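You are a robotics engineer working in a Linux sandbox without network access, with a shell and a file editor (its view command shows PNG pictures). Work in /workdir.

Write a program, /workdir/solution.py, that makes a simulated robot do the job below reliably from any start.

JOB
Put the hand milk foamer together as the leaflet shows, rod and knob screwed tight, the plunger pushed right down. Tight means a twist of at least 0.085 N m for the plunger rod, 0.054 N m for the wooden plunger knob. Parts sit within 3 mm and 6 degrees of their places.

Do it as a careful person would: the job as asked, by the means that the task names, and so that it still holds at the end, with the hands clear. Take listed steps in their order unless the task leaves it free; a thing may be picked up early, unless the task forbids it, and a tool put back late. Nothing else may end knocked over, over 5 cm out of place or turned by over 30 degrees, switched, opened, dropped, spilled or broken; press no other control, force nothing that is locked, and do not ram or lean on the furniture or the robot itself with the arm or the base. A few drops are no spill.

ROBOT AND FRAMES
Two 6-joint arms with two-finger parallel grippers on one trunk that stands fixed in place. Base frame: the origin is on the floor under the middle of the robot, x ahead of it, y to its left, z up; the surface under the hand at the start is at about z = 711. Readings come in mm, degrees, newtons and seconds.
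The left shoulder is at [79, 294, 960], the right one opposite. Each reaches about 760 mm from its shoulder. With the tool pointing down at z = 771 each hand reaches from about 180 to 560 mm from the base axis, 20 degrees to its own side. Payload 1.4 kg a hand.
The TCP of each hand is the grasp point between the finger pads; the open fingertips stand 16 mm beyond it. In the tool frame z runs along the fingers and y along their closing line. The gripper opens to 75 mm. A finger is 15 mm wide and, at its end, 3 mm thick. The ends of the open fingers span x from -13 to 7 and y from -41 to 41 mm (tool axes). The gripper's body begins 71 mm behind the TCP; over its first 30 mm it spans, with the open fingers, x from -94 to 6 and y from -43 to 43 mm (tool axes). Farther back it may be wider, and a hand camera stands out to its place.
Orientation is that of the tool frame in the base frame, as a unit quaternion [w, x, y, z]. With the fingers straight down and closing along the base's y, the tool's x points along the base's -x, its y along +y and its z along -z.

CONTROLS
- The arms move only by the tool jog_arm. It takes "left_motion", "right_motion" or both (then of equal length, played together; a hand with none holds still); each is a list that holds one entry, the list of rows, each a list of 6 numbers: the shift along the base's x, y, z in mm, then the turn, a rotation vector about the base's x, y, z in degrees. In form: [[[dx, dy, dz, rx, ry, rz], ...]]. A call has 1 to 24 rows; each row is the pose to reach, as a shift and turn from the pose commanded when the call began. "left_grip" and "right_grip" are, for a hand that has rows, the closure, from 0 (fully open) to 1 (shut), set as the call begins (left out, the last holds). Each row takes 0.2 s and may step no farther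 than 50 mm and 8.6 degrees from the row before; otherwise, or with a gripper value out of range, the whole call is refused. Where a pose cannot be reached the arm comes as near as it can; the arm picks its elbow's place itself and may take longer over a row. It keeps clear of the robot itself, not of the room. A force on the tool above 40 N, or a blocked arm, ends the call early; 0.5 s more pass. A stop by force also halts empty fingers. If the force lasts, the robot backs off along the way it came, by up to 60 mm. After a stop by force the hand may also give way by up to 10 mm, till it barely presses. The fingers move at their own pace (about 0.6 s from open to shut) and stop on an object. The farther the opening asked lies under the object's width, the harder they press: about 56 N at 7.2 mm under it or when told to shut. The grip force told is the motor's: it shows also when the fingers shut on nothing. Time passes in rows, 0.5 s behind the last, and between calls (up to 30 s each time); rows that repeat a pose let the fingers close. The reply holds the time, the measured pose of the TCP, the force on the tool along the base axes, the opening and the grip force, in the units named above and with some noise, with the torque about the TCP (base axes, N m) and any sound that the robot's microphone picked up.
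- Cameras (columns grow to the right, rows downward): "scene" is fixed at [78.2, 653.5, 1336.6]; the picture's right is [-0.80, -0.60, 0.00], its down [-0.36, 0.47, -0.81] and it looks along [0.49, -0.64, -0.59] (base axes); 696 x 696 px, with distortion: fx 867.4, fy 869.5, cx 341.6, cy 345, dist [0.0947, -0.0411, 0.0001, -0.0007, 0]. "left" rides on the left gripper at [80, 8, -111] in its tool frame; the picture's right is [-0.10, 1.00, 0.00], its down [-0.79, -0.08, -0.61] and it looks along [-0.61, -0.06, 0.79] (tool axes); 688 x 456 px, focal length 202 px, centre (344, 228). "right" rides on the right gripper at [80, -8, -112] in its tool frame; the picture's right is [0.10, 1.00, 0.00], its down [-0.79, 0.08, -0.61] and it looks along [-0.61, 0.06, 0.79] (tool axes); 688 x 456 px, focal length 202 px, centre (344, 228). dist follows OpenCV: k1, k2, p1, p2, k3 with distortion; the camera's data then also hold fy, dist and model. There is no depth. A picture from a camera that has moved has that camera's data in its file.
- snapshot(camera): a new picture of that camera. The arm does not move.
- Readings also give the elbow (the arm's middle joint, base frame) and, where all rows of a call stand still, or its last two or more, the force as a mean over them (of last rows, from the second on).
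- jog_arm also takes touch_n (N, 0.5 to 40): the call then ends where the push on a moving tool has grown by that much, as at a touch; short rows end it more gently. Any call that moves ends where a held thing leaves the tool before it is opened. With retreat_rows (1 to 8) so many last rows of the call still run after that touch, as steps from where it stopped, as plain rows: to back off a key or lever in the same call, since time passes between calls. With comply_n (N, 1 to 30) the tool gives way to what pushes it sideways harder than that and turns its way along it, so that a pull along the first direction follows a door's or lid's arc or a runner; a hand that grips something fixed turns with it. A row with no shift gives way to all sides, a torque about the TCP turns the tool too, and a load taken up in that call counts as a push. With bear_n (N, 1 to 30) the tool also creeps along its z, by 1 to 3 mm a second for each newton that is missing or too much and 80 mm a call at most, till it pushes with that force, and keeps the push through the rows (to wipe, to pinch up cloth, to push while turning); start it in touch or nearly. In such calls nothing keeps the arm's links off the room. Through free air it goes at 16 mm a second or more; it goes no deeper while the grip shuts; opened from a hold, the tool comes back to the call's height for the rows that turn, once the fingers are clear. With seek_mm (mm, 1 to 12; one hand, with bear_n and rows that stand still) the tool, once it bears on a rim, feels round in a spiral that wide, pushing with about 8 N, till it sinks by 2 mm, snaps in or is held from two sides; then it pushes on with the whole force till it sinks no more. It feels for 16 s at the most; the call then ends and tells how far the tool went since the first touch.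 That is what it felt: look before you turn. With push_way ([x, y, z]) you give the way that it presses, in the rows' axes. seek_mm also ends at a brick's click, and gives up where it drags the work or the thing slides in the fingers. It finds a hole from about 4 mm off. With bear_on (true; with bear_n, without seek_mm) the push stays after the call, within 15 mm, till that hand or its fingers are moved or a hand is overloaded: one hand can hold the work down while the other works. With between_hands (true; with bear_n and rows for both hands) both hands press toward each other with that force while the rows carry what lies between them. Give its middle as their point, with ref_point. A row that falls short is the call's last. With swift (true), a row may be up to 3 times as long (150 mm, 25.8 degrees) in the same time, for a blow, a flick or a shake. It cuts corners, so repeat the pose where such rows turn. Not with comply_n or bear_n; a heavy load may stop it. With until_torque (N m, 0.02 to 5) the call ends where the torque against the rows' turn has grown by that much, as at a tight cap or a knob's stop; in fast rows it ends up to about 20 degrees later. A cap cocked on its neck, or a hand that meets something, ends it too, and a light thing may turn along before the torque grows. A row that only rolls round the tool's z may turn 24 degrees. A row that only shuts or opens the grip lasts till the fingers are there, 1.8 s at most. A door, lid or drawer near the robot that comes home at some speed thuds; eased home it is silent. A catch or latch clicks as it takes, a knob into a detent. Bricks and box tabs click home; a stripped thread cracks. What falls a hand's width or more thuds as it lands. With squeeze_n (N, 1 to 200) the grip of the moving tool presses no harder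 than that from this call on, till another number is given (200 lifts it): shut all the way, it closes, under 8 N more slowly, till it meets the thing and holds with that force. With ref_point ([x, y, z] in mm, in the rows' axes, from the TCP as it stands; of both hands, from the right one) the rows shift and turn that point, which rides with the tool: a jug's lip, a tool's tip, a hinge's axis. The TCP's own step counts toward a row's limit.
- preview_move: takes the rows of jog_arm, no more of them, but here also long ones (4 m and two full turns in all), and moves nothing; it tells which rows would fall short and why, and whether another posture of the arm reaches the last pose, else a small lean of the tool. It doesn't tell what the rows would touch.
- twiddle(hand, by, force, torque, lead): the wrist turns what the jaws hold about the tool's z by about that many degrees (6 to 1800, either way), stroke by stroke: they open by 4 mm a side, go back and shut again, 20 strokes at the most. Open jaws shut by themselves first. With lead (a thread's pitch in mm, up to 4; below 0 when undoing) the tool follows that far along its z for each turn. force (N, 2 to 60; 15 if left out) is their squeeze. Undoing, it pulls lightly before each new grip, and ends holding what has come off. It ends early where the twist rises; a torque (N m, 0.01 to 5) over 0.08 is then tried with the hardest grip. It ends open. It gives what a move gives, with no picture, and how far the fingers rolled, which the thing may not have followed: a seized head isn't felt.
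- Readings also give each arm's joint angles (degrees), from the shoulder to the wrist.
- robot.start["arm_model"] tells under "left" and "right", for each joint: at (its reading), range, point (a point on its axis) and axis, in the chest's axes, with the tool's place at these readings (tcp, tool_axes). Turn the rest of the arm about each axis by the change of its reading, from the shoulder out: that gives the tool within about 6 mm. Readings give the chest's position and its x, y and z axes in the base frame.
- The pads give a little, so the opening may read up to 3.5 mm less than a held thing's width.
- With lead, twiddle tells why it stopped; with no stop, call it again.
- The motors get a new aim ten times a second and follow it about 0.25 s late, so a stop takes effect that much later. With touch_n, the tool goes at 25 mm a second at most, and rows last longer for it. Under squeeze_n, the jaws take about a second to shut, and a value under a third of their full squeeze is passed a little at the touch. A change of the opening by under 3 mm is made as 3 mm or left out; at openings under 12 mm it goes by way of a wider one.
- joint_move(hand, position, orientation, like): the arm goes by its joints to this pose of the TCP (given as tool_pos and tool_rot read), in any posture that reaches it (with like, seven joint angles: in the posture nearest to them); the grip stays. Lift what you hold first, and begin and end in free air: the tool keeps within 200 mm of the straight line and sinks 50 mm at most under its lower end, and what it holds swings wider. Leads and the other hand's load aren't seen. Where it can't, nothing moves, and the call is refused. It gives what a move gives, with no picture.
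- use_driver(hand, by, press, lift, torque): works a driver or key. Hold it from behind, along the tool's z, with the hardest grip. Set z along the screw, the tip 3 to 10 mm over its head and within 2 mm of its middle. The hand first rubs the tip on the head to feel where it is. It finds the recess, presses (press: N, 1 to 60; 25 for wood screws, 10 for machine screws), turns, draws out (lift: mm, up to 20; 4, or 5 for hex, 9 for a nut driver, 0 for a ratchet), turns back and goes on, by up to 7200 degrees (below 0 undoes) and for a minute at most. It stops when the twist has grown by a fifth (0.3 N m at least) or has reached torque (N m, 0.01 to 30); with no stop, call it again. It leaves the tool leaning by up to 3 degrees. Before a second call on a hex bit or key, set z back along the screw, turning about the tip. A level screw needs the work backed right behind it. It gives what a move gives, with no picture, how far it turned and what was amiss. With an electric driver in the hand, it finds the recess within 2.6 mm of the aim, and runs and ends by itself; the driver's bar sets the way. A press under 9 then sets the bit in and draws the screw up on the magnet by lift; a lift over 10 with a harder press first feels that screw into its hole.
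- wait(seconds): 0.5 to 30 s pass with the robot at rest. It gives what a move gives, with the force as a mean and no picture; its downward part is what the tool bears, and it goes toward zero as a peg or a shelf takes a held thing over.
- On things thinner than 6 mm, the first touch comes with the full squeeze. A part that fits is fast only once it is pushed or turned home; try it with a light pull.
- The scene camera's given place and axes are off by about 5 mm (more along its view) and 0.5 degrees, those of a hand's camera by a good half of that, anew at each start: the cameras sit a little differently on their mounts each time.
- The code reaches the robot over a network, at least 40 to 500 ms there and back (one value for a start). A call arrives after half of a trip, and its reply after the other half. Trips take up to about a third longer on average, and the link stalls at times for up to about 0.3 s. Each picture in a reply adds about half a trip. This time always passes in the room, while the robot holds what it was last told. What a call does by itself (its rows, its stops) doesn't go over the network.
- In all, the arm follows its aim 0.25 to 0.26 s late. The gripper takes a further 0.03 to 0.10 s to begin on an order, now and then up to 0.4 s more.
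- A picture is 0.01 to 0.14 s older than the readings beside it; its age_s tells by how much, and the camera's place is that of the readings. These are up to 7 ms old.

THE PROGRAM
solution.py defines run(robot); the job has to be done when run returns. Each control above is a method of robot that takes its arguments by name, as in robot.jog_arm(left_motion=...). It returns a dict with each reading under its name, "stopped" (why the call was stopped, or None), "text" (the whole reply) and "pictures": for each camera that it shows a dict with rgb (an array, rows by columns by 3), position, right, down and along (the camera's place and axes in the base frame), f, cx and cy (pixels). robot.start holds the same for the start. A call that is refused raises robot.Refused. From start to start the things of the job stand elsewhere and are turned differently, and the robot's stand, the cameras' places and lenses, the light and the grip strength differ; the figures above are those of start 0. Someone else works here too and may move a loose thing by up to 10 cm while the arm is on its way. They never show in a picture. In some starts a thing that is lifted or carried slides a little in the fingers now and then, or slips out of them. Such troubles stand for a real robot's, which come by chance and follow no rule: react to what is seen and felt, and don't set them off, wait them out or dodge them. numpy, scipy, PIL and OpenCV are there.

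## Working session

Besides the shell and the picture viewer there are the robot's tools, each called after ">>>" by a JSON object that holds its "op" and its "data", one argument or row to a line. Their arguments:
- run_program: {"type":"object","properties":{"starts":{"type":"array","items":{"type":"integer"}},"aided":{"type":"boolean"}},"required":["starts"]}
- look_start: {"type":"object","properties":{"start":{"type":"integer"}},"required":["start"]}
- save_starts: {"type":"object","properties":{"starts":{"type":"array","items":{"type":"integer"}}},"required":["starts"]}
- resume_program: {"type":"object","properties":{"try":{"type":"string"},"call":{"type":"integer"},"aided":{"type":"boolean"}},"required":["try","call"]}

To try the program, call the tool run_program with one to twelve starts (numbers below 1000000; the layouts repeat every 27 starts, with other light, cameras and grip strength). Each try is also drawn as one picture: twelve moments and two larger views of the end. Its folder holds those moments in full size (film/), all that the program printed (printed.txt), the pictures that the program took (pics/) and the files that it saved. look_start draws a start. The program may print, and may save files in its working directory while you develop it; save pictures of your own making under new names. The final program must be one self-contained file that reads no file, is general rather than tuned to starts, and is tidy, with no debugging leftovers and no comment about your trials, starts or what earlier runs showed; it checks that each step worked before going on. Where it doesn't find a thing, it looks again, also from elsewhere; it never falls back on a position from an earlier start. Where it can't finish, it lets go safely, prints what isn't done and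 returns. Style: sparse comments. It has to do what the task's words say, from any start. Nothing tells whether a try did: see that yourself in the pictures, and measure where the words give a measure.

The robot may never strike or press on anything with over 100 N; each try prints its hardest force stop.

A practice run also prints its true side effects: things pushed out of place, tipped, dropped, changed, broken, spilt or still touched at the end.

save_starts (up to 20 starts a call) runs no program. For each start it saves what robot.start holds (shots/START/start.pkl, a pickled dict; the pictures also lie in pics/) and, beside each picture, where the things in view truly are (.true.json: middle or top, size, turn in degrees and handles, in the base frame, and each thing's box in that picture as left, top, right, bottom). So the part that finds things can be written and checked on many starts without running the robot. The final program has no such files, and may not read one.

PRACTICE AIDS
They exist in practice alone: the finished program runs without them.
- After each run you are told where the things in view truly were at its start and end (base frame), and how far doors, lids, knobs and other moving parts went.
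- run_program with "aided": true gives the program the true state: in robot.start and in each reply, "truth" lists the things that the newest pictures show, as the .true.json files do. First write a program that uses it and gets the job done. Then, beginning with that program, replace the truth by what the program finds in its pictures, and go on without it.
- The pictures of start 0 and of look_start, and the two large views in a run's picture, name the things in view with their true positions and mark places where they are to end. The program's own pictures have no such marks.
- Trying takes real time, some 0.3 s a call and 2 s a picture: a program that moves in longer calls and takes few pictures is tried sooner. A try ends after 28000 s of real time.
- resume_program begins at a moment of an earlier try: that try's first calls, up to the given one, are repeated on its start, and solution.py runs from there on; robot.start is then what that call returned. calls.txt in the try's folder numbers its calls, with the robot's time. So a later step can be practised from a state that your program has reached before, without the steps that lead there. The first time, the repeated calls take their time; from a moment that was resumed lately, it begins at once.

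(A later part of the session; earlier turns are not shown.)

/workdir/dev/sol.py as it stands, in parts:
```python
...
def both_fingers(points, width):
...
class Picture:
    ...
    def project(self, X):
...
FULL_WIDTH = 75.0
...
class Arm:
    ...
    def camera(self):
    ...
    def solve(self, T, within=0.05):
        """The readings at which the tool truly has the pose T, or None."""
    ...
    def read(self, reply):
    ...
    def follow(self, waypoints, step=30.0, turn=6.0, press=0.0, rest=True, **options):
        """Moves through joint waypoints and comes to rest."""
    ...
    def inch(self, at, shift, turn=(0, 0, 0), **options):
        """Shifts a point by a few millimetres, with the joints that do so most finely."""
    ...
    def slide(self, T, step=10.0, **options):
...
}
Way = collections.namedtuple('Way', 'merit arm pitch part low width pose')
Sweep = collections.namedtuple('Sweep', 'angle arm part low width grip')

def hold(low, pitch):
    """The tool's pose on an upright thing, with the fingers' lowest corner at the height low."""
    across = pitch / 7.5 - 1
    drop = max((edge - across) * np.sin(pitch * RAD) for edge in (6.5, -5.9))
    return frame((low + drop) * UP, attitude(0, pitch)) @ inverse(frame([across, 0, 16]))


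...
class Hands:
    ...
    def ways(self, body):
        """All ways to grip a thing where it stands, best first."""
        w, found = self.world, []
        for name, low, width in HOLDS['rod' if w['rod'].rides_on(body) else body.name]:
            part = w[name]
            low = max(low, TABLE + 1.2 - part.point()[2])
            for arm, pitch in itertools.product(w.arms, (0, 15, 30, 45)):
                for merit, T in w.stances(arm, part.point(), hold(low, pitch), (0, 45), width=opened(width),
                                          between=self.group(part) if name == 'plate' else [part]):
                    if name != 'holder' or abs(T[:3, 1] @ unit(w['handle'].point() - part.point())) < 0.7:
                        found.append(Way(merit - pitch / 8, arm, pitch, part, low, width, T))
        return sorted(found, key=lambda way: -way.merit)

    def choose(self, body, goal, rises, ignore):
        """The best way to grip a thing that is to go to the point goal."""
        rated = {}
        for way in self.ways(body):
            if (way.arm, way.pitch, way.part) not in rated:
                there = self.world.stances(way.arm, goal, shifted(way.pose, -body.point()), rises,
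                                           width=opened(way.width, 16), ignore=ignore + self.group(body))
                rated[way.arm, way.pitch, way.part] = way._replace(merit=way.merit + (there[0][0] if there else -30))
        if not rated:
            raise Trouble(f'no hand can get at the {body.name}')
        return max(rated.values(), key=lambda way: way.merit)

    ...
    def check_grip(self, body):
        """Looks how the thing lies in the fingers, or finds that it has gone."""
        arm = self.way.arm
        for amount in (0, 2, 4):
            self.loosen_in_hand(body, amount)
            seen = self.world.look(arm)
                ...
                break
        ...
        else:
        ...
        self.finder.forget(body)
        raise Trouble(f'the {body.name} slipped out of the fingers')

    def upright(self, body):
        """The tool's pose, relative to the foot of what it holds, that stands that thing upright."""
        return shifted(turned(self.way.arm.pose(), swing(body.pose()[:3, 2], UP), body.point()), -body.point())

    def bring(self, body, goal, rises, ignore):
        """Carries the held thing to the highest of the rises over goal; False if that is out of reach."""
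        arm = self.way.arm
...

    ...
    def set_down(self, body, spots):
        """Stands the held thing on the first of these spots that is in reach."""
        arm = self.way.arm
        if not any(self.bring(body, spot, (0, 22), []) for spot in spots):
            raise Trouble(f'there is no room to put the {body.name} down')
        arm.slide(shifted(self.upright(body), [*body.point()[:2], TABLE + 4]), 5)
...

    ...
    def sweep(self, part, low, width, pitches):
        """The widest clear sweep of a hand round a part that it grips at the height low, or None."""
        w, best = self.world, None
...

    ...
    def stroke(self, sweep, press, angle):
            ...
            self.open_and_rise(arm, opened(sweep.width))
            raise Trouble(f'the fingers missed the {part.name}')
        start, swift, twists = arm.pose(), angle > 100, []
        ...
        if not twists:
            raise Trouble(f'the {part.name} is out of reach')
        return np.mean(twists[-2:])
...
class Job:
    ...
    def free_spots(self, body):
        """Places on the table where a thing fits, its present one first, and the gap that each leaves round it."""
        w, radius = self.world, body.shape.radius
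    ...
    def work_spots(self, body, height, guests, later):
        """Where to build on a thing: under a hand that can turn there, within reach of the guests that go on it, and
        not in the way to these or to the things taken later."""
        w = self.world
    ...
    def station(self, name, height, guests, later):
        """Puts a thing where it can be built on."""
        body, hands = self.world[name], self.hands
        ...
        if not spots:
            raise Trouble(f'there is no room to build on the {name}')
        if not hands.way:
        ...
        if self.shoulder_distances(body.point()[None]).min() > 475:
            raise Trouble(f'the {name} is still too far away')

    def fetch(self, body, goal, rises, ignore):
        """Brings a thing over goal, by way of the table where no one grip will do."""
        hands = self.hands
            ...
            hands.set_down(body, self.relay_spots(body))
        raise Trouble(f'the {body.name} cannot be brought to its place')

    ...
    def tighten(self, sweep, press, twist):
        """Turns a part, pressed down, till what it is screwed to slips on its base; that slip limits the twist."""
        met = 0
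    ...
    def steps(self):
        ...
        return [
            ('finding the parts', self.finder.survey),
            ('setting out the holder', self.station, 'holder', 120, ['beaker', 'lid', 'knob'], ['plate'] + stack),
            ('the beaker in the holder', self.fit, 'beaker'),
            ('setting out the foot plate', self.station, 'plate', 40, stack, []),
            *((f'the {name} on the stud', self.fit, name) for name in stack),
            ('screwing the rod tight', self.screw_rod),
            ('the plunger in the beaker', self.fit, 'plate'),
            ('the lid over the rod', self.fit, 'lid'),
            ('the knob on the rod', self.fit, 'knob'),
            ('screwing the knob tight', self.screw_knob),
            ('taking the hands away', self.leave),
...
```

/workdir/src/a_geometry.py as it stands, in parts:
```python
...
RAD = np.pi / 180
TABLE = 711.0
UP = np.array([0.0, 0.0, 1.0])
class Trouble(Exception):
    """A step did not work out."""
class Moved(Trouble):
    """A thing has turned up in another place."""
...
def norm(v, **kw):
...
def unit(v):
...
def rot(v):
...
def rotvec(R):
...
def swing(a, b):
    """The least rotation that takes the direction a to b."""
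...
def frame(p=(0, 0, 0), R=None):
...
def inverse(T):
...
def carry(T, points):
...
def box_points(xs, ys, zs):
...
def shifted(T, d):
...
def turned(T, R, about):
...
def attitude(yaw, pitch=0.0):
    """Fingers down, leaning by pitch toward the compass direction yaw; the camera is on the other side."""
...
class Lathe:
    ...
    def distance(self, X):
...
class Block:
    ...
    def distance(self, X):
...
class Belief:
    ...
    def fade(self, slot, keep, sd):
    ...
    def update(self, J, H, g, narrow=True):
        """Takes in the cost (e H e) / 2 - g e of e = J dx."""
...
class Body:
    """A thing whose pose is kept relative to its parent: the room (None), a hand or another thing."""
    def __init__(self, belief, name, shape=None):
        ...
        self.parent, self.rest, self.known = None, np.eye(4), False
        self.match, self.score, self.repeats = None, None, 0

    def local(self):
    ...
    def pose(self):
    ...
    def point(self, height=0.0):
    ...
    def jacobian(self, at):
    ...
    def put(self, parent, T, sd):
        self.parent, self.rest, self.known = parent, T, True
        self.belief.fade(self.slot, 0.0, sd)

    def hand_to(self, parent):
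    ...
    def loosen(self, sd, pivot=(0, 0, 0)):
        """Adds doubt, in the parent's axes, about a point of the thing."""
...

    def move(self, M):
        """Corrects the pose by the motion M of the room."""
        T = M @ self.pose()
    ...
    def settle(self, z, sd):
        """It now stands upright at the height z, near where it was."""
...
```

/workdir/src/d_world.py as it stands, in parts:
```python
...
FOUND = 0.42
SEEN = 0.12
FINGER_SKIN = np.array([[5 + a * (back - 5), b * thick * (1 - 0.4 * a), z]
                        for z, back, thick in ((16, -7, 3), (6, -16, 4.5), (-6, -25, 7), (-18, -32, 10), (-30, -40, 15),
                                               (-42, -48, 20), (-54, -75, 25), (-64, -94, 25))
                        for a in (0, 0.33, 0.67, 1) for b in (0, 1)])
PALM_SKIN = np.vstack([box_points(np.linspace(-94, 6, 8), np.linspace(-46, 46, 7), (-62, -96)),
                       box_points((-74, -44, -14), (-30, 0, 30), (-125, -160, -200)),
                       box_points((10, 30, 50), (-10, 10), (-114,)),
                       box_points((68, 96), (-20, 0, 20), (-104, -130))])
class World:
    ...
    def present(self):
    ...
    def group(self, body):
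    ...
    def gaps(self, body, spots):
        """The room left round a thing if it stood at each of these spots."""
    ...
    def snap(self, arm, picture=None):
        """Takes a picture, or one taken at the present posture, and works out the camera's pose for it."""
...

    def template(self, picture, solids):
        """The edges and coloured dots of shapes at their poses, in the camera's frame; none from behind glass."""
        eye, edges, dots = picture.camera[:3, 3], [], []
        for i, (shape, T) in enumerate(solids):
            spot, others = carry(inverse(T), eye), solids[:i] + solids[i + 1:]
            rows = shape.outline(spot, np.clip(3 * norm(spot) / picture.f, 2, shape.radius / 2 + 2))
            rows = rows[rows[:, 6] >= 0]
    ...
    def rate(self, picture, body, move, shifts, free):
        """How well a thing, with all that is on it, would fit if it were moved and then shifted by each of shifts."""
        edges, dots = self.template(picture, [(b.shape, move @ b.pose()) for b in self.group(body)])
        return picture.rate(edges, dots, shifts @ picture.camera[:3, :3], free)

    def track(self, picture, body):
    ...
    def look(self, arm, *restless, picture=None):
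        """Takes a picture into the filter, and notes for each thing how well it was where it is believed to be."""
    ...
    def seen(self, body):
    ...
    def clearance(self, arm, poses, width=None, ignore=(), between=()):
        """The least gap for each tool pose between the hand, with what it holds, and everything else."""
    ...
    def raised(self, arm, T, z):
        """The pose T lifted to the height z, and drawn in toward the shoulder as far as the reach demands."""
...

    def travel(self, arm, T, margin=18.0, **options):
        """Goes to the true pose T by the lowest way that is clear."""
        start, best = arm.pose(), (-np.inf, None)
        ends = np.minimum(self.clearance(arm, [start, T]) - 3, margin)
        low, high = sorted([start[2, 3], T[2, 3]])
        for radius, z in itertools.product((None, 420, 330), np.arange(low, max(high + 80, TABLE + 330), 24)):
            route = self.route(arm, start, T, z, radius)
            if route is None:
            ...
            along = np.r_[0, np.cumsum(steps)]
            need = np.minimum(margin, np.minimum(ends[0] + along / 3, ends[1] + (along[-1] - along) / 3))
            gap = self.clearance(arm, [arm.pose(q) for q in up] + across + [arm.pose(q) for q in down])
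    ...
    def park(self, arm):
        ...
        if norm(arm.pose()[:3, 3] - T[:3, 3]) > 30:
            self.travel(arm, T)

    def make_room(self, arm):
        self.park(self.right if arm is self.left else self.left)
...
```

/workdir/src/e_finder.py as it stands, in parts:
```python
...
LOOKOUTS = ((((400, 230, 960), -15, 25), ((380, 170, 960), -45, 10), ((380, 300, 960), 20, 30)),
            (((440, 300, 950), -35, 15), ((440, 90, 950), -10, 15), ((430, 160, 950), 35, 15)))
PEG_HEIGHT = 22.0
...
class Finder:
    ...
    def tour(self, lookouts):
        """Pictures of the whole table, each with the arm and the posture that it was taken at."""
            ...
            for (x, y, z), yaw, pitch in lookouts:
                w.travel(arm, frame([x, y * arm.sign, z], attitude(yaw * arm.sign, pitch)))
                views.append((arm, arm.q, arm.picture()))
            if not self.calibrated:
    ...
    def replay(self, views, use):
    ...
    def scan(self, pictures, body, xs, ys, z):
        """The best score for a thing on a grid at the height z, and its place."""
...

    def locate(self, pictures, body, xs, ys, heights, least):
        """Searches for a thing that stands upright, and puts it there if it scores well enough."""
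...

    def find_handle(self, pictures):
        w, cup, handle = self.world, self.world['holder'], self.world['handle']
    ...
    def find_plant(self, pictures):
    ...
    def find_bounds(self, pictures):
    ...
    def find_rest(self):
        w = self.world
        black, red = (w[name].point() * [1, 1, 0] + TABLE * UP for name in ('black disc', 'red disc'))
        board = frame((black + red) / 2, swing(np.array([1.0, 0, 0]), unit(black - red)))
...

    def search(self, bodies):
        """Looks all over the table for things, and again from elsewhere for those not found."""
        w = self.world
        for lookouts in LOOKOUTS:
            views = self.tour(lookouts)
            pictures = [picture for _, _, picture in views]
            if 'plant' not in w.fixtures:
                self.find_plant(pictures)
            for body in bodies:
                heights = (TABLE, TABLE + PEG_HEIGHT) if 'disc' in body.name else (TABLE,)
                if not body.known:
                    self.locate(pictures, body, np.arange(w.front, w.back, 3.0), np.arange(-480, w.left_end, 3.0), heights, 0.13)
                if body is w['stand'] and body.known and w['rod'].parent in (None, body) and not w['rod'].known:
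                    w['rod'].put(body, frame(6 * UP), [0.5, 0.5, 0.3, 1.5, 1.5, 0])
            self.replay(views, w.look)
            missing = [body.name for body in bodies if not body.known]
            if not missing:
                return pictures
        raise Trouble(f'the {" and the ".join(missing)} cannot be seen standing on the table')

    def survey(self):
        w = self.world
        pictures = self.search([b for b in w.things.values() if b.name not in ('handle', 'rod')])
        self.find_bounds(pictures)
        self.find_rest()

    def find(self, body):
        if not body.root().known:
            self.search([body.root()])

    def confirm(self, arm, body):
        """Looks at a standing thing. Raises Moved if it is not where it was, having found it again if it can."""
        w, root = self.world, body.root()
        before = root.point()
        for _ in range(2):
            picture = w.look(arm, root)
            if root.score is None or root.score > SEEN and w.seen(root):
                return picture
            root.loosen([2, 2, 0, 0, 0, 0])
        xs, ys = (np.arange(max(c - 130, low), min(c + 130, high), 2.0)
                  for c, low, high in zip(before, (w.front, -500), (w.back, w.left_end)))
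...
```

```bash
cd /workdir; python3 - <<'E'
def sub(p, a, b, n=1):
    s=open(p).read(); assert s.count(a)>=1, (p,a); assert n!=1 or s.count(a)==1,(p,a,s.count(a)); open(p,'w').write(s.replace(a,b))
A='src/a_geometry.py'
sub(A,"""        self.match, self.score, self.repeats = None, None, 0
""","""        self.play, self.match, self.score, self.repeats = np.zeros(6), None, None, 0
""")
sub(A,"""        self.parent, self.rest, self.known = parent, T, True
        self.belief.fade(self.slot, 0.0, sd)
""","""        self.parent, self.rest, self.known, self.play = parent, T, True, np.array(sd, float)
        self.belief.fade(self.slot, 0.0, sd)
""")
sub(A,"""    def move(self, M):
""","""    def jolt(self, amount):
        \"\"\"It has been touched: it may have shifted on the table, and within the play of each seat under it.\"\"\"
        if isinstance(self.parent, Body):
            self.belief.fade(self.slot, 0.8, 0.6 * self.play)
            self.parent.jolt(amount)
        else:
            self.loosen([amount, amount, 0, 0, 0, amount])

    def seen_from(self, other):
        return carry(inverse(other.pose()), self.point())

    def tie(self, other, play):
        \"\"\"Takes in that it lies on the axis of another thing.\"\"\"
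        at = self.point()
        miss = other.point(self.seen_from(other)[2]) - at
        self.belief.update((self.jacobian(at) - other.jacobian(at))[:2], np.eye(2) / play ** 2, miss[:2] / play ** 2)

    def move(self, M):
""")
D='src/d_world.py'
sub(D,"""    def template(self, picture, solids):
        \"\"\"The edges and coloured dots of shapes at their poses, in the camera's frame; none from behind glass.\"\"\"
        eye, edges, dots = picture.camera[:3, 3], [], []
        for i, (shape, T) in enumerate(solids):
            spot, others = carry(inverse(T), eye), solids[:i] + solids[i + 1:]
""","""    def template(self, picture, bodies, move, screens=()):
        \"\"\"The edges and coloured dots of some things after a move, in the camera's frame; none from behind glass.\"\"\"
        eye, edges, dots = picture.camera[:3, 3], [], []
        solids = [(b.shape, move @ b.pose()) for b in bodies] + [(b.shape, b.pose()) for b in screens]
        for i, (shape, T) in enumerate(solids[:len(bodies)]):
            spot, others = carry(inverse(T), eye), solids[:i] + solids[i + 1:]
""")
sub(D,"""        edges, dots = self.template(picture, [(b.shape, move @ b.pose()) for b in self.group(body)])
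        return picture.rate(edges, dots, shifts @ picture.camera[:3, :3], free)
""","""        edges, dots = self.template(picture, self.group(body), move)
        return picture.rate(edges, dots, shifts @ picture.camera[:3, :3], free)

    def compare(self, picture, bodies, shift):
        \"\"\"The scores of the edges that show only if these things have stayed, and only if they have shifted.\"\"\"
        screens = [b for b in self.present() if b not in bodies]
        cases = [self.template(picture, bodies, move, screens)[0] for move in (np.eye(4), frame(shift))]
        span, scores = np.arange(-2, 2.1, 0.5), []
        for edges, rival in (cases, cases[::-1]):
            apart = norm(picture.project(edges[:, None, :3]) - picture.project(rival[:, :3]), axis=2)
            edges = edges[apart.min(1, initial=9) > 3]
            scores.append(picture.rate(edges, np.zeros((0, 7)), box_points(span, span, [0]), picture.free)[0].max())
        return scores
""")
sub(D,"""    def travel(self, arm, T, margin=18.0, **options):
        \"\"\"Goes to the true pose T by the lowest way that is clear.\"\"\"
        start, best = arm.pose(), (-np.inf, None)
        ends = np.minimum(self.clearance(arm, [start, T]) - 3, margin)
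        low, high = sorted([start[2, 3], T[2, 3]])
        for radius, z in itertools.product((None, 420, 330), np.arange(low, max(high + 80, TABLE + 330), 24)):
""","""    def travel(self, arm, T, floor=TABLE, **options):
        \"\"\"Goes to the true pose T by the lowest way above the floor that is clear.\"\"\"
        start, best = arm.pose(), (-np.inf, None)
        ends = np.minimum(self.clearance(arm, [start, T]) - 3, MARGIN)
        low, high = sorted([start[2, 3], T[2, 3]])
        heights = np.arange(max(low, floor), max(high + 80, TABLE + 330), 24)
        for radius, z in itertools.product((None, 420, 330), heights):
""")
sub(D,"need = np.minimum(margin, np.minimum(","need = np.minimum(MARGIN, np.minimum(")
sub(D,"SEEN = 0.12\n","SEEN = 0.12\nMARGIN = 18.0\nALOFT = 930.0\n")
sub(D,"            self.travel(arm, T)\n\n    def make_room","            self.travel(arm, T, ALOFT)\n\n    def make_room")
F='src/e_finder.py'
sub(F,"attitude(yaw * arm.sign, pitch)))\n","attitude(yaw * arm.sign, pitch)), ALOFT)\n")
s=open(F).read()
a=s.index("    def locate("); b=s.index("    def find_handle(")
s=s[:a]+'''    def locate(self, pictures, body, least, near=None):
        """Searches for a thing that stands upright, and puts it there if it scores well enough."""
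        w, handle = self.world, self.world['handle']
        low, high, step = np.array([w.front, -480]), np.array([w.back, w.left_end]), 3.0
        if near is not None:
            low, high, step = np.maximum(low, near[:2] - 130), np.minimum(high, near[:2] + 130), 2.0
        xs, ys = (np.arange(a, b, step) for a, b in zip(low, high))
        before = body.known, handle.known
        body.known, handle.known = True, handle.known and body is not handle.parent
        heights = (TABLE, TABLE + PEG_HEIGHT) if 'disc' in body.name else (TABLE,)
        score, spot = max((self.scan(pictures, body, xs, ys, z) for z in heights), key=lambda found: found[0])
        body.known, handle.known = before
        if score > least:
            body.put(None, frame(spot), [3, 3, 0.1 if spot[2] == TABLE else 0.5, 0.1, 0.1, 3])
            if body is w['holder']:
                self.find_handle(pictures)
        return score > least

'''+s[b:]
a=s.index("    def search(")
s=s[:a]+'''    def search(self, bodies):
        """Looks all over the table for things, and again from elsewhere for those not found."""
        w = self.world
        for lookouts in LOOKOUTS:
            views = self.tour(lookouts)
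            pictures = [picture for _, _, picture in views]
            if 'plant' not in w.fixtures:
                self.find_plant(pictures)
            for body in bodies:
                if not body.known:
                    self.locate(pictures, body, 0.15)
            self.replay(views, w.look)
            missing = [body.name for body in bodies if not body.known]
            if not missing:
                return pictures
        raise Trouble(f'the {" and the ".join(missing)} cannot be seen standing on the table')

    def survey(self):
        w = self.world
        w['rod'].put(w['stand'], frame(6 * UP), [0.5, 0.5, 0.3, 1.5, 1.5, 0])
        pictures = self.search([b for b in w.things.values() if b.name not in ('handle', 'rod')])
        self.find_bounds(pictures)
        self.find_rest()

    def find(self, body):
        if not body.root().known:
            self.search([body.root()])

    def confirm(self, arm, body):
        """Looks at a standing thing. Raises Moved if it is not where it was, having found it again if it can."""
        w, root = self.world, body.root()
        for _ in range(2):
            picture = w.look(arm, root)
            if root.score is None or root.score > SEEN and w.seen(root):
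                return
            root.jolt(2)
        if self.locate([picture], root, max(0.25, 1.3 * root.score), root.point()):
            w.look(arm, root)
        elif root.score > 1.5 * SEEN:
            return
        else:
            root.known = False
        raise Moved(f'the {root.name} is not where it was')

    def confirm_seat(self, arm, body):
        """Sees that a thing sits where it was put. Raises Moved if it stands on the table instead."""
        w = self.world
        for _ in range(2):
            self.confirm(arm, body)
            if w.seen(body):
                return
        if self.locate([picture for _, _, picture in self.tour(LOOKOUTS[0])], body, 0.25):
            raise Moved(f'the {body.name} has come off')
'''
open(F,'w').write(s)
E
cat > src/f_handling.py <<'E'

# ---------------------------------------------------------------- picking up, fitting and putting down

# Where a thing is gripped: the part, the height of the fingers' lowest corner on it, and its width there.
HOLDS = {
    'holder': (('holder', 12, 67.5), ('handle', 62, 16.6)),
    'beaker': (('beaker', 85, 60),),
    'plate': (('plate', 1.2, 52),),
    'black disc': (('black disc', -5, 52),),
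    'spacer': (('spacer', 1.2, 17.8),),
    'red disc': (('red disc', -5, 52),),
    'rod': (('rod', 100, 6.2),),
    'lid': (('lid', 15.5, 22),),
    'knob': (('knob', 5, 26.7),),
}
SQUEEZE = {'holder': 200, 'handle': 200, 'rod': 45}
# Where a hole is felt for: along and across the camera's view, which tells distance least well.
PROBES = ((0, 0), (-1, 0), (1, 0), (-2, 0), (2, 0), (0, 0), (-3, 0), (3, 0), (-0.5, 1), (0.5, -1), (1.5, 1), (-1.5, -1),
          (-4, 0), (4, 0))
Way = collections.namedtuple('Way', 'merit arm pitch part low width pose')
Sweep = collections.namedtuple('Sweep', 'angle arm part low width grip')


def hold(low, pitch):
    """The tool's pose on an upright thing, with the fingers' lowest corner at the height low."""
    across = pitch / 7.5 - 1
    drop = max((edge - across) * np.sin(pitch * RAD) for edge in (6.5, -5.9))
    return frame((low + drop) * UP, attitude(0, pitch)) @ inverse(frame([across, 0, 16]))


def opened(width, by=22):
    return min(FULL_WIDTH, width + by)


class Hands:
    def __init__(self, world, finder):
        self.world, self.finder = world, finder
        self.spot = Body(world.belief, 'table')
        self.way, self.held = None, None

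    def ways(self, body):
        """All ways to grip a thing where it stands, best first."""
        w, found = self.world, []
        for name, low, width in HOLDS['rod' if w['rod'].parent is body else body.name]:
            part = w[name]
            low = max(low, TABLE + 1.2 - part.point()[2])
            for arm, pitch in itertools.product(w.arms, (0, 15, 30, 45)):
                for merit, T in w.stances(arm, part.point(), hold(low, pitch), (0, 45), width=opened(width),
                                          between=w.group(part) if name == 'plate' else [part]):
                    if body.name == 'holder':
                        in_line = abs(T[:3, 1] @ unit(w['handle'].point() - body.point()))
                        merit += 3 * in_line if name == 'handle' else -5 if in_line < 0.7 else -np.inf
                    if merit > -np.inf:
                        found.append(Way(merit - pitch / 6, arm, pitch, part, low, width, T))
        return sorted(found, key=lambda way: -way.merit)

    def choose(self, body, goal, rises, ignore):
        """The best way to grip a thing that is to go to the point goal."""
        rated = {}
        for way in self.ways(body):
            if (way.arm, way.pitch, way.part) not in rated:
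                there = self.world.stances(way.arm, goal, shifted(way.pose, -body.point()), rises,
                                           width=opened(way.width, 16), ignore=ignore + self.world.group(body))
                rated[way.arm, way.pitch, way.part] = way._replace(merit=way.merit + (there[0][0] if there else -30))
        if not rated:
            raise Trouble(f'no hand can get at the {body.name}')
        return max(rated.values(), key=lambda way: way.merit)

    def take(self, body, way):
        w, arm, part = self.world, way.arm, way.part
        grip = shifted(way.pose, -part.point())
        w.make_room(arm)
        w.travel(arm, shifted(way.pose, 45 * UP), width=opened(way.width))
        for rise in (16, 0):
            self.finder.confirm(arm, part)
            if norm(part.point() + grip[:3, 3] - way.pose[:3, 3]) > 12:
                raise Moved(f'the {body.name} stands aside')
            arm.slide(shifted(grip, part.point() + rise * UP), 10 if rise else 6)
        for _ in range(4):
            self.finder.confirm(arm, part)
            miss = part.point() + grip[:3, 3] - arm.pose()[:3, 3]
            if norm(miss * [1, 1, 1.4]) < 1.7:
                break
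            arm.inch(arm.pose()[:3, 3], miss)
        self.shut(arm, part, way.width, SQUEEZE.get(part.name, 30))
        base, self.way, self.held = body.parent, way, body
        body.hand_to(arm)
        arm.slide(shifted(arm.pose(), 24 * UP), 6)
        if base:
            base.jolt(3)
        self.check_grip(1.0)

    def shut(self, arm, part, width, squeeze):
        arm.grip(0, squeeze_n=squeeze)
        if not -4.5 < arm.width - width < 2.5:
            self.open_and_rise(arm, opened(width))
            part.jolt(4)
            raise Trouble(f'the fingers missed the {part.name}')

    def check_grip(self, shaken=0.0, *restless):
        """Looks how the held thing lies in the fingers, or finds that it has gone."""
        w, way, body = self.world, self.way, self.held
        if way.arm.width < way.width - 4.5:
            self.way = self.held = None
            body.settle(TABLE, 0)
            body.known = False
            raise Trouble(f'the {body.name} slipped out of the fingers')
        for amount in (shaken, 1, 2):
            pivot = carry(inverse(body.pose()), way.part.point(way.low + 6))
            if amount:
                body.loosen(amount * np.array([1.5, 1.5, 1.5, 1.5, 2, 1]), pivot)
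            w.look(way.arm, *[body] * (amount > 0.2), *restless)
            if w.seen(body):
                return

    def upright(self):
        """The tool's pose, relative to the foot of what it holds, that stands that thing upright."""
        foot = self.held.point()
        return shifted(turned(self.way.arm.pose(), swing(self.held.pose()[:3, 2], UP), foot), -foot)

    def bring(self, goal, rises, ignore):
        """Carries the held thing to the highest of the rises over goal; False if that is out of reach."""
        arm = self.way.arm
        stances = self.world.stances(arm, goal, self.upright(), rises, ignore=ignore, width=opened(self.way.width, 16))
        if stances:
            self.world.make_room(arm)
            self.world.travel(arm, shifted(stances[0][1], rises[-1] * UP))
            self.check_grip(0.5)
        return bool(stances)

    def open_and_rise(self, arm, width):
        arm.grip(width, squeeze_n=200)
        above = self.world.raised(arm, arm.pose(), arm.pose()[2, 3] + 45)
        if above is not None:
            arm.slide(above)

    def let_go(self):
        way, self.way, self.held = self.way, None, None
        self.open_and_rise(way.arm, opened(way.width, 16))

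    def set_down(self, spots):
        """Stands the held thing on the first of these spots that is in reach."""
        arm, body = self.way.arm, self.held
        spot = next((spot for spot in spots if self.bring(spot, (0, 22), [])), None)
        if spot is None:
            raise Trouble(f'there is no room to put the {body.name} down')
        self.spot.put(None, frame(spot), np.zeros(6))
        self.hover(self.spot, 4, 3)
        self.check_grip(0.15)
        arm.inch(body.point(), (TABLE - 1.5 - body.point()[2]) * UP, learn=False)
        body.settle(TABLE, 1.5)
        self.let_go()
        self.finder.confirm(arm, body)

    def over(self, target, height):
        """The tool's pose that holds its load on the target's axis at that height."""
        foot = self.held.point()
        T = turned(self.way.arm.pose(), swing(self.held.pose()[:3, 2], target.pose()[:3, 2]), foot)
        return shifted(T, target.point(height) - foot)

    def hover(self, target, height, within, aside=0.0):
        arm, body = self.way.arm, self.held
        for _ in range(8):
            miss = target.point(height) + aside - body.point()
            lean = rotvec(swing(body.pose()[:3, 2], target.pose()[:3, 2]))
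            if norm(miss[:2]) < within and abs(miss[2]) < 1 and norm(lean) < 1.5:
                return
            if norm(miss) > 5 or norm(lean) > 2.5:
                arm.slide(shifted(self.over(target, height + 1), aside), 4)
                self.check_grip(0.15)
            else:
                arm.inch(body.point(), miss, lean)

    def watch(self, target, dragged, play=None):
        """Looks at the held thing after it has touched its target. Gives where its foot is on the target."""
        target.jolt(dragged)
        if play:
            self.held.tie(target, play)
        self.check_grip(0, target.root())
        return self.held.seen_from(target)

    def sink(self, target, mouth, enough):
        """Lets the held thing down on the target's mouth for as long as it goes deeper. Gives where its foot gets to."""
        step, least = self.held.seen_from(target)[2] - mouth + 4, 0.2
        while True:
            self.way.arm.inch(self.held.point(), -min(step, 7) * UP, learn=False)
            foot = self.watch(target, 1.2)
            if not least < mouth - foot[2] < enough:
                return foot
            step, least = 4, mouth - foot[2] + 1.5

    def caught(self, target):
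        """Lifts the held thing to see whether the plunger comes along; None if the picture does not tell."""
        w, arm = self.world, self.way.arm
        start, before = arm.pose(), self.held.point()
        arm.slide(shifted(start, 25 * UP), 6)
        plunger = [b for b in w.group(w['plate']) if b.name != 'lid']
        stayed, risen = w.compare(w.snap(arm), plunger, self.held.point() - before)
        arm.slide(start, 4)
        arm.inch(self.held.point(), (before[2] - 1 - self.held.point()[2]) * UP, learn=False)
        self.watch(target, 2.5)
        return None if max(stayed, risen) < 0.22 else risen > stayed

    def enter(self, target, fit):
        """Feels for the target's mouth with the held thing, at one point after another, till it goes on."""
        arm, body, unsure = self.way.arm, self.held, 0
        view = unit((body.point() - arm.camera()[:3, 3]) * [1, 1, 0])
        for along, across in PROBES:
            aside = fit.play * (along * view + across * np.cross(UP, view))
            self.hover(target, fit.mouth + 2, 0.45 * fit.play, aside)
            self.watch(target, 0.3)
            self.hover(target, fit.mouth + 2, 0.45 * fit.play, aside)
            foot = self.sink(target, fit.mouth, min(5.5, 0.7 * (fit.mouth - fit.seat)))
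            depth = fit.mouth - foot[2]
            if depth > 5.5 and fit.mouth - fit.seat > 5.5:
                return
            if abs(foot[2] - fit.seat) < 1.3 and norm(foot[:2]) < 2.2:
                verdict = self.caught(target)
                unsure += verdict is None
                if verdict or unsure == 3:
                    return
            arm.inch(body.point(), (3 + np.clip(depth, 1, 4)) * UP, learn=False)
            self.watch(target, 0.7)
        self.withdraw(target, fit)

    def withdraw(self, target, fit):
        self.way.arm.slide(self.over(target, fit.mouth + 15), 6)
        raise Trouble(f'the {self.held.name} does not go on the {target.name}')

    def lower(self, target, height, play):
        """Slides the held thing along the target's axis down to that height. Gives how far short it stays."""
        now = self.held.seen_from(target)[2]
        for _ in range(2 + int((now - height) / 30)):
            if now > height + 1.5:
                self.way.arm.slide(self.over(target, max(height, now - 35)), 4)
                now = self.watch(target, 1.5, play)[2]
        return now - height

    def arc(self, arm, about, angle, start, step):
        count = int(abs(angle) / step) + 1
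        path = [arm.solve(turned(start, rot(UP * angle * k / count), about)) for k in range(1, count + 1)]
        return list(itertools.takewhile(lambda q: q is not None, path))

    def sweep(self, part, low, width, pitches):
        """The widest clear sweep of a hand round a part that it grips at the height low, or None."""
        w, best = self.world, None
        for arm, pitch in itertools.product(w.arms, pitches):
            ahead = np.arctan2(*(part.point() - arm.shoulder)[1::-1]) / RAD
            grips = [frame(R=rot([0, 0, ahead + yaw])) @ hold(low, pitch) for yaw in range(-105, 106, 10)]
            poses = [shifted(grip, part.point()) for grip in grips]
            outward, angle = unit((part.point() - arm.shoulder) * [1, 1, 0]), -10
            for grip, T, gap in zip(grips, poses, w.clearance(arm, poses, opened(width), between=[part])):
                fine = gap > 10 and all(arm.solve(shifted(T, d), 1) is not None for d in (8 * outward, -6 * UP))
                angle = angle + 10 if fine else -10
                above = [shifted(T, h * UP) for h in np.linspace(10, part.shape.height - low + 25, 5)]
                if (angle > (best.angle if best else 20) and arm.solve(above[-1], 1) is not None
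                        and w.clearance(arm, above, opened(width), between=[part]).min() > 7):
                    best = Sweep(angle, arm, part, low, width, grip)
        return best

    def go_round(self, sweep):
        self.world.make_room(sweep.arm)
        self.world.travel(sweep.arm, shifted(sweep.grip, sweep.part.point() + 18 * UP), width=opened(sweep.width))
        self.finder.confirm(sweep.arm, sweep.part)

    def stroke(self, sweep, press, angle):
        """Turns a part clockwise while pressing it down, and swings back open. Gives the turn and the twist met."""
        arm, part, angle = sweep.arm, sweep.part, min(angle, sweep.angle)
        arm.slide(shifted(sweep.grip, part.point()), 6)
        self.shut(arm, part, sweep.width, 200)
        start, swift, twists = arm.pose(), angle > 100, []
        axis = carry(start, carry(inverse(start), part.point(sweep.low + 8)) * [1, 0, 1])
        path = self.arc(arm, axis, -angle, start, 11 if swift else 4)
        arm.lean(0, press)
        for piece in np.array_split(path, 1 if swift else 3) if len(path) > 2 else ():
            arm.follow(piece, turn=13, press=press, rest=False, swift=swift)
            twists.append(arm.torque[2])
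        arm.lean(press, 0)
        arm.grip(opened(sweep.width))
        back = rotvec(start[:3, :3] @ arm.pose()[:3, :3].T)[2] % 360
        part.jolt(2.5)
        if not twists or back > 300:
            raise Trouble(f'the {part.name} is out of reach')
        arm.follow(self.arc(arm, axis, back, arm.pose(), 14) or [arm.q], turn=16, swift=True)
        return back, np.mean(twists[-2:])

E
cat > src/g_job.py <<'E'

# ---------------------------------------------------------------- the job

# What goes on what: the heights of the target's mouth and of the seat, the play at the mouth and in the seat.
Fit = collections.namedtuple('Fit', 'target mouth seat play slack')
FITS = {
    'beaker': Fit('holder', 40, 5, 1.6, 0.8),
    'black disc': Fit('plate', 37, 8.7, 1.1, 0.12),
    'spacer': Fit('plate', 37, 13.7, 1.1, 0.12),
    'red disc': Fit('plate', 37, 23.7, 1.1, 0.12),
    'rod': Fit('plate', 37, 35, 1.1, 0.1),
    'plate': Fit('beaker', 115, 5, 1.6, 1.0),
    'lid': Fit('rod', 133, 73.3, 1.1, 0.25),
    'knob': Fit('rod', 133, 130, 1.1, 0.05),
}
# The turn that runs a thread down, with some to spare, and the part's height when it is home.
THREADS = {'rod': (2400, 29), 'knob': (2300, 125)}
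REACH = {0: 440, 15: 490, 30: 550, 45: 610}


class Job:
    def __init__(self, robot):
        self.world = World(robot)
        self.finder = Finder(self.world)
        self.hands = Hands(self.world, self.finder)
        self.turned, self.knob_press = {'rod': 0, 'knob': 0}, 18

    def free_spots(self, body):
        """Places on the table where a thing fits, its present one first, and the gap that each leaves round it."""
        w, edge = self.world, max(body.shape.radius, 20) + 16
        spots = box_points(np.arange(w.front + edge, 560, 12), np.arange(w.left_end - edge, -340, -12), [TABLE])
        spots = np.vstack([[*body.point()[:2], TABLE], spots])
        gap = w.gaps(body, spots)
        if spots[0, 0] < w.front + edge - 8 or spots[0, 1] > w.left_end - edge + 8:
            gap[0] = 0
        return spots, gap

    @staticmethod
    def best_spots(spots, merit):
        chosen = []
        for i in np.argsort(-merit):
            if merit[i] > -np.inf and len(chosen) < 12 and all(norm(spots[i] - other) > 25 for other in chosen):
                chosen.append(spots[i])
        return chosen

    def shoulder_distances(self, spots):
        return np.array([norm((spots - arm.shoulder)[:, :2], axis=1) for arm in self.world.arms])

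    def work_spots(self, body, guests, later, stay):
        """Where to build on a thing: under a hand that can turn there, within reach of the guests that go on it, and
        not in the way to these or to the things taken later. stay is the merit of leaving it where it is."""
        w = self.world
        spots, gap = self.free_spots(body)
        far = self.shoulder_distances(spots)
        near, height = far.min(0), 120 if body is w['holder'] else 40
        merit = np.minimum(gap, 45) / 3 - np.maximum(near - 400, 0) / 6 - np.maximum(330 - near, 0) / 6
        merit[0] += stay
        merit[(gap < 10) | (near > 470)] = -np.inf
        for shape, T in w.fixtures.values():
            room = np.min([shape.distance(carry(inverse(T), spots + h * UP)) for h in (200, 330)], 0)
            merit -= np.maximum(130 - room, 0) / 2
        if body is not w['holder']:
            merit -= np.maximum(150 - norm(spots - w['holder'].point(), axis=1), 0) / 6
            merit -= 14 * (self.shoulder_distances(w['holder'].point()[None])[far.argmin(0), 0] > 610)
        keep = np.flatnonzero(merit > -np.inf)
        hand = np.vstack([PALM_SKIN[::2], *both_fingers(FINGER_SKIN[::3], 60)])
        for name in guests + later:
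            best = np.full(len(keep), -25.0)
            for way in self.hands.ways(w[name])[:60] if w[name].root().known else ():
                X = carry(way.pose, hand)
                room = np.maximum(norm(X[:, None, :2] - spots[keep, :2], axis=2) - body.shape.radius,
                                  X[:, 2:] - TABLE - height).min(0)
                stretch = np.clip(far[w.arms.index(way.arm), keep] - REACH[way.pitch] + 60, 0, 60) * (name in guests)
                best = np.maximum(best, way.merit - 1.2 * np.maximum(25 - room, 0) - stretch / 4)
            merit[keep] += best
        return self.best_spots(spots, merit)

    def relay_spots(self, body):
        spots, gap = self.free_spots(body)
        merit = np.minimum(gap, 50) - self.shoulder_distances(spots).max(0) / 2
        return self.best_spots(spots, np.where(gap > 15, merit, -np.inf))

    def station(self, name, guests, later, stay=12):
        """Puts a thing where it can be built on."""
        body, hands = self.world[name], self.hands
        self.finder.find(body)
        spots = self.work_spots(body, guests, later, stay)
        if not spots:
            raise Trouble(f'there is no room to build on the {name}')
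        if not hands.held:
            if norm(spots[0] - body.point()) < 5:
                return
            hands.take(body, hands.choose(body, spots[0], (0, 22), []))
        hands.set_down(spots + self.relay_spots(body))
        if self.shoulder_distances(body.point()[None]).min() > 475:
            raise Trouble(f'the {name} is still too far away')

    def fetch(self, body, goal, rises, ignore):
        """Brings a thing over goal, by way of the table where no one grip will do."""
        hands = self.hands
        for _ in range(3):
            if not hands.held:
                self.finder.find(body)
                hands.take(body, hands.choose(body, goal, rises, ignore))
            if hands.bring(goal, rises, ignore):
                return
            hands.set_down(self.relay_spots(body))
        raise Trouble(f'the {body.name} cannot be brought to its place')

    def fit(self, name):
        w, hands, fit = self.world, self.hands, FITS[name]
        body, target = w[name], w[fit.target]
        if body.parent is target:
            return
        self.finder.find(target)
        mates = [b for b in w.group(target.root()) if b.name != 'handle']
        self.fetch(body, target.point(fit.mouth), (fit.seat - fit.mouth, 18), mates)
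        arm, above = hands.way.arm, max(2.5, 1.5 - hands.way.low)
        self.finder.confirm(arm, target)
        hands.enter(target, fit)
        if name not in THREADS and hands.lower(target, fit.seat + above + 8 * (name == 'lid'), fit.slack + 0.3) > 8:
            hands.withdraw(target, fit)
        if name == 'lid':
            hands.lower(w['beaker'], 107.3 + above, None)
        body.put(target, frame(fit.seat * UP), [fit.slack, fit.slack, 0.3, 0.15, 0.15, 1])
        hands.let_go()
        target.jolt(1)
        self.finder.confirm_seat(arm, body)

    def reach_round(self, name, low, width):
        """Puts an open hand round a part; first moves the work if no hand can turn it where it stands."""
        part = self.world[name]
        self.finder.find(part)
        sweep = None if self.hands.held else self.hands.sweep(part, low, width, (0, 15))
        if sweep is None:
            self.station(part.root().name, [], [], -100)
            raise Trouble(f'there was no room to turn the {name}')
        self.hands.go_round(sweep)
        return sweep

    def turn(self, sweep, press, angle):
        part, name = sweep.part, sweep.part.name
        angle, twist = self.hands.stroke(sweep, press, angle)
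        self.turned[name] += angle
        total, home = THREADS[name]
        height = np.interp(self.turned[name], [0, total - 150], [FITS[name].seat, home])
        part.put(part.parent, frame(height * UP), part.play)
        self.finder.confirm(sweep.arm, part)
        return angle, twist

    def run_down(self, sweep):
        name = sweep.part.name
        while self.turned[name] < THREADS[name][0]:
            self.turn(sweep, 7, max(THREADS[name][0] - self.turned[name] + 5, 110))

    def tighten(self, sweep, press, twist):
        """Turns a part, pressed down, till what it is screwed to slips on its base; that slip limits the twist."""
        name, total, met = sweep.part.name, 0, 0
        for _ in range(10):
            angle, felt = self.turn(sweep, press, 70)
            total, met = total + angle, met + (felt > twist)
            if met >= 2 and total > 130:
                return
        self.turned[name] = THREADS[name][0] - 400
        raise Trouble(f'the {name} is not tight')

    def screw_rod(self):
        shaft = self.reach_round('rod', 84, 6.2)
        self.run_down(shaft)
        foot = self.hands.sweep(shaft.part, 14, 14, (-20,))
        if foot:
            self.hands.go_round(foot)
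            self.tighten(foot, 28, 0.125)
        else:
            self.tighten(shaft, 18, 0.08)
            self.knob_press = 24

    def screw_knob(self):
        sweep = self.reach_round('knob', 5, 26.7)
        self.run_down(sweep)
        self.tighten(sweep, self.knob_press, 0.085)
        self.hands.open_and_rise(sweep.arm, opened(sweep.width))
        self.finder.confirm_seat(sweep.arm, sweep.part)

    def leave(self):
        if self.hands.held:
            self.hands.set_down(self.relay_spots(self.hands.held))
        for arm in self.world.arms:
            self.world.park(arm)

    def steps(self):
        stack = ['black disc', 'spacer', 'red disc', 'rod']
        return [
            ('finding the parts', self.finder.survey),
            ('setting out the holder', self.station, 'holder', ['beaker', 'lid', 'knob'], ['plate'] + stack),
            ('the beaker in the holder', self.fit, 'beaker'),
            ('setting out the foot plate', self.station, 'plate', stack, []),
            *((f'the {name} on the stud', self.fit, name) for name in stack),
            ('screwing the rod tight', self.screw_rod),
            ('the plunger in the beaker', self.fit, 'plate'),
            ('the lid over the rod', self.fit, 'lid'),
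            ('the knob on the rod', self.fit, 'knob'),
            ('screwing the knob tight', self.screw_knob),
        ]

    def attempt(self, step, *args):
        """Tries a step several times. Gives what went wrong last, or None if it worked."""
        for _ in range(7):
            try:
                if self.hands.held:
                    self.hands.check_grip(0.5)
                return step(*args)
            except (Trouble, self.world.robot.Refused) as error:
                trouble = str(error)
                print('Setback:', trouble)
        return trouble


def run(robot):
    job = Job(robot)
    steps = job.steps()
    for number, (_, step, *args) in enumerate(steps):
        trouble = job.attempt(step, *args)
        if trouble:
            print(f'Giving up: {trouble}. Not done:', '; '.join(label for label, *_ in steps[number:]))
            break
    else:
        print('The foamer is put together.')
    if job.attempt(job.leave):
        print('The hands could not be taken clear.')
E
grep -n "mean force\|wrist_force" src/*.py | head; grep -n "self.force\|arm.force" src/*.py
```

```text
src/c_arm.py:147:        self.force = np.array(reply.get(s + '_mean force', reply[s + '_wrist_force']))
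src/c_arm.py:41:        self.q, self.lag, self.width, self.force = None, 0.0, FULL_WIDTH, np.zeros(3)
src/c_arm.py:147:        self.force = np.array(reply.get(s + '_mean force', reply[s + '_wrist_force']))
```

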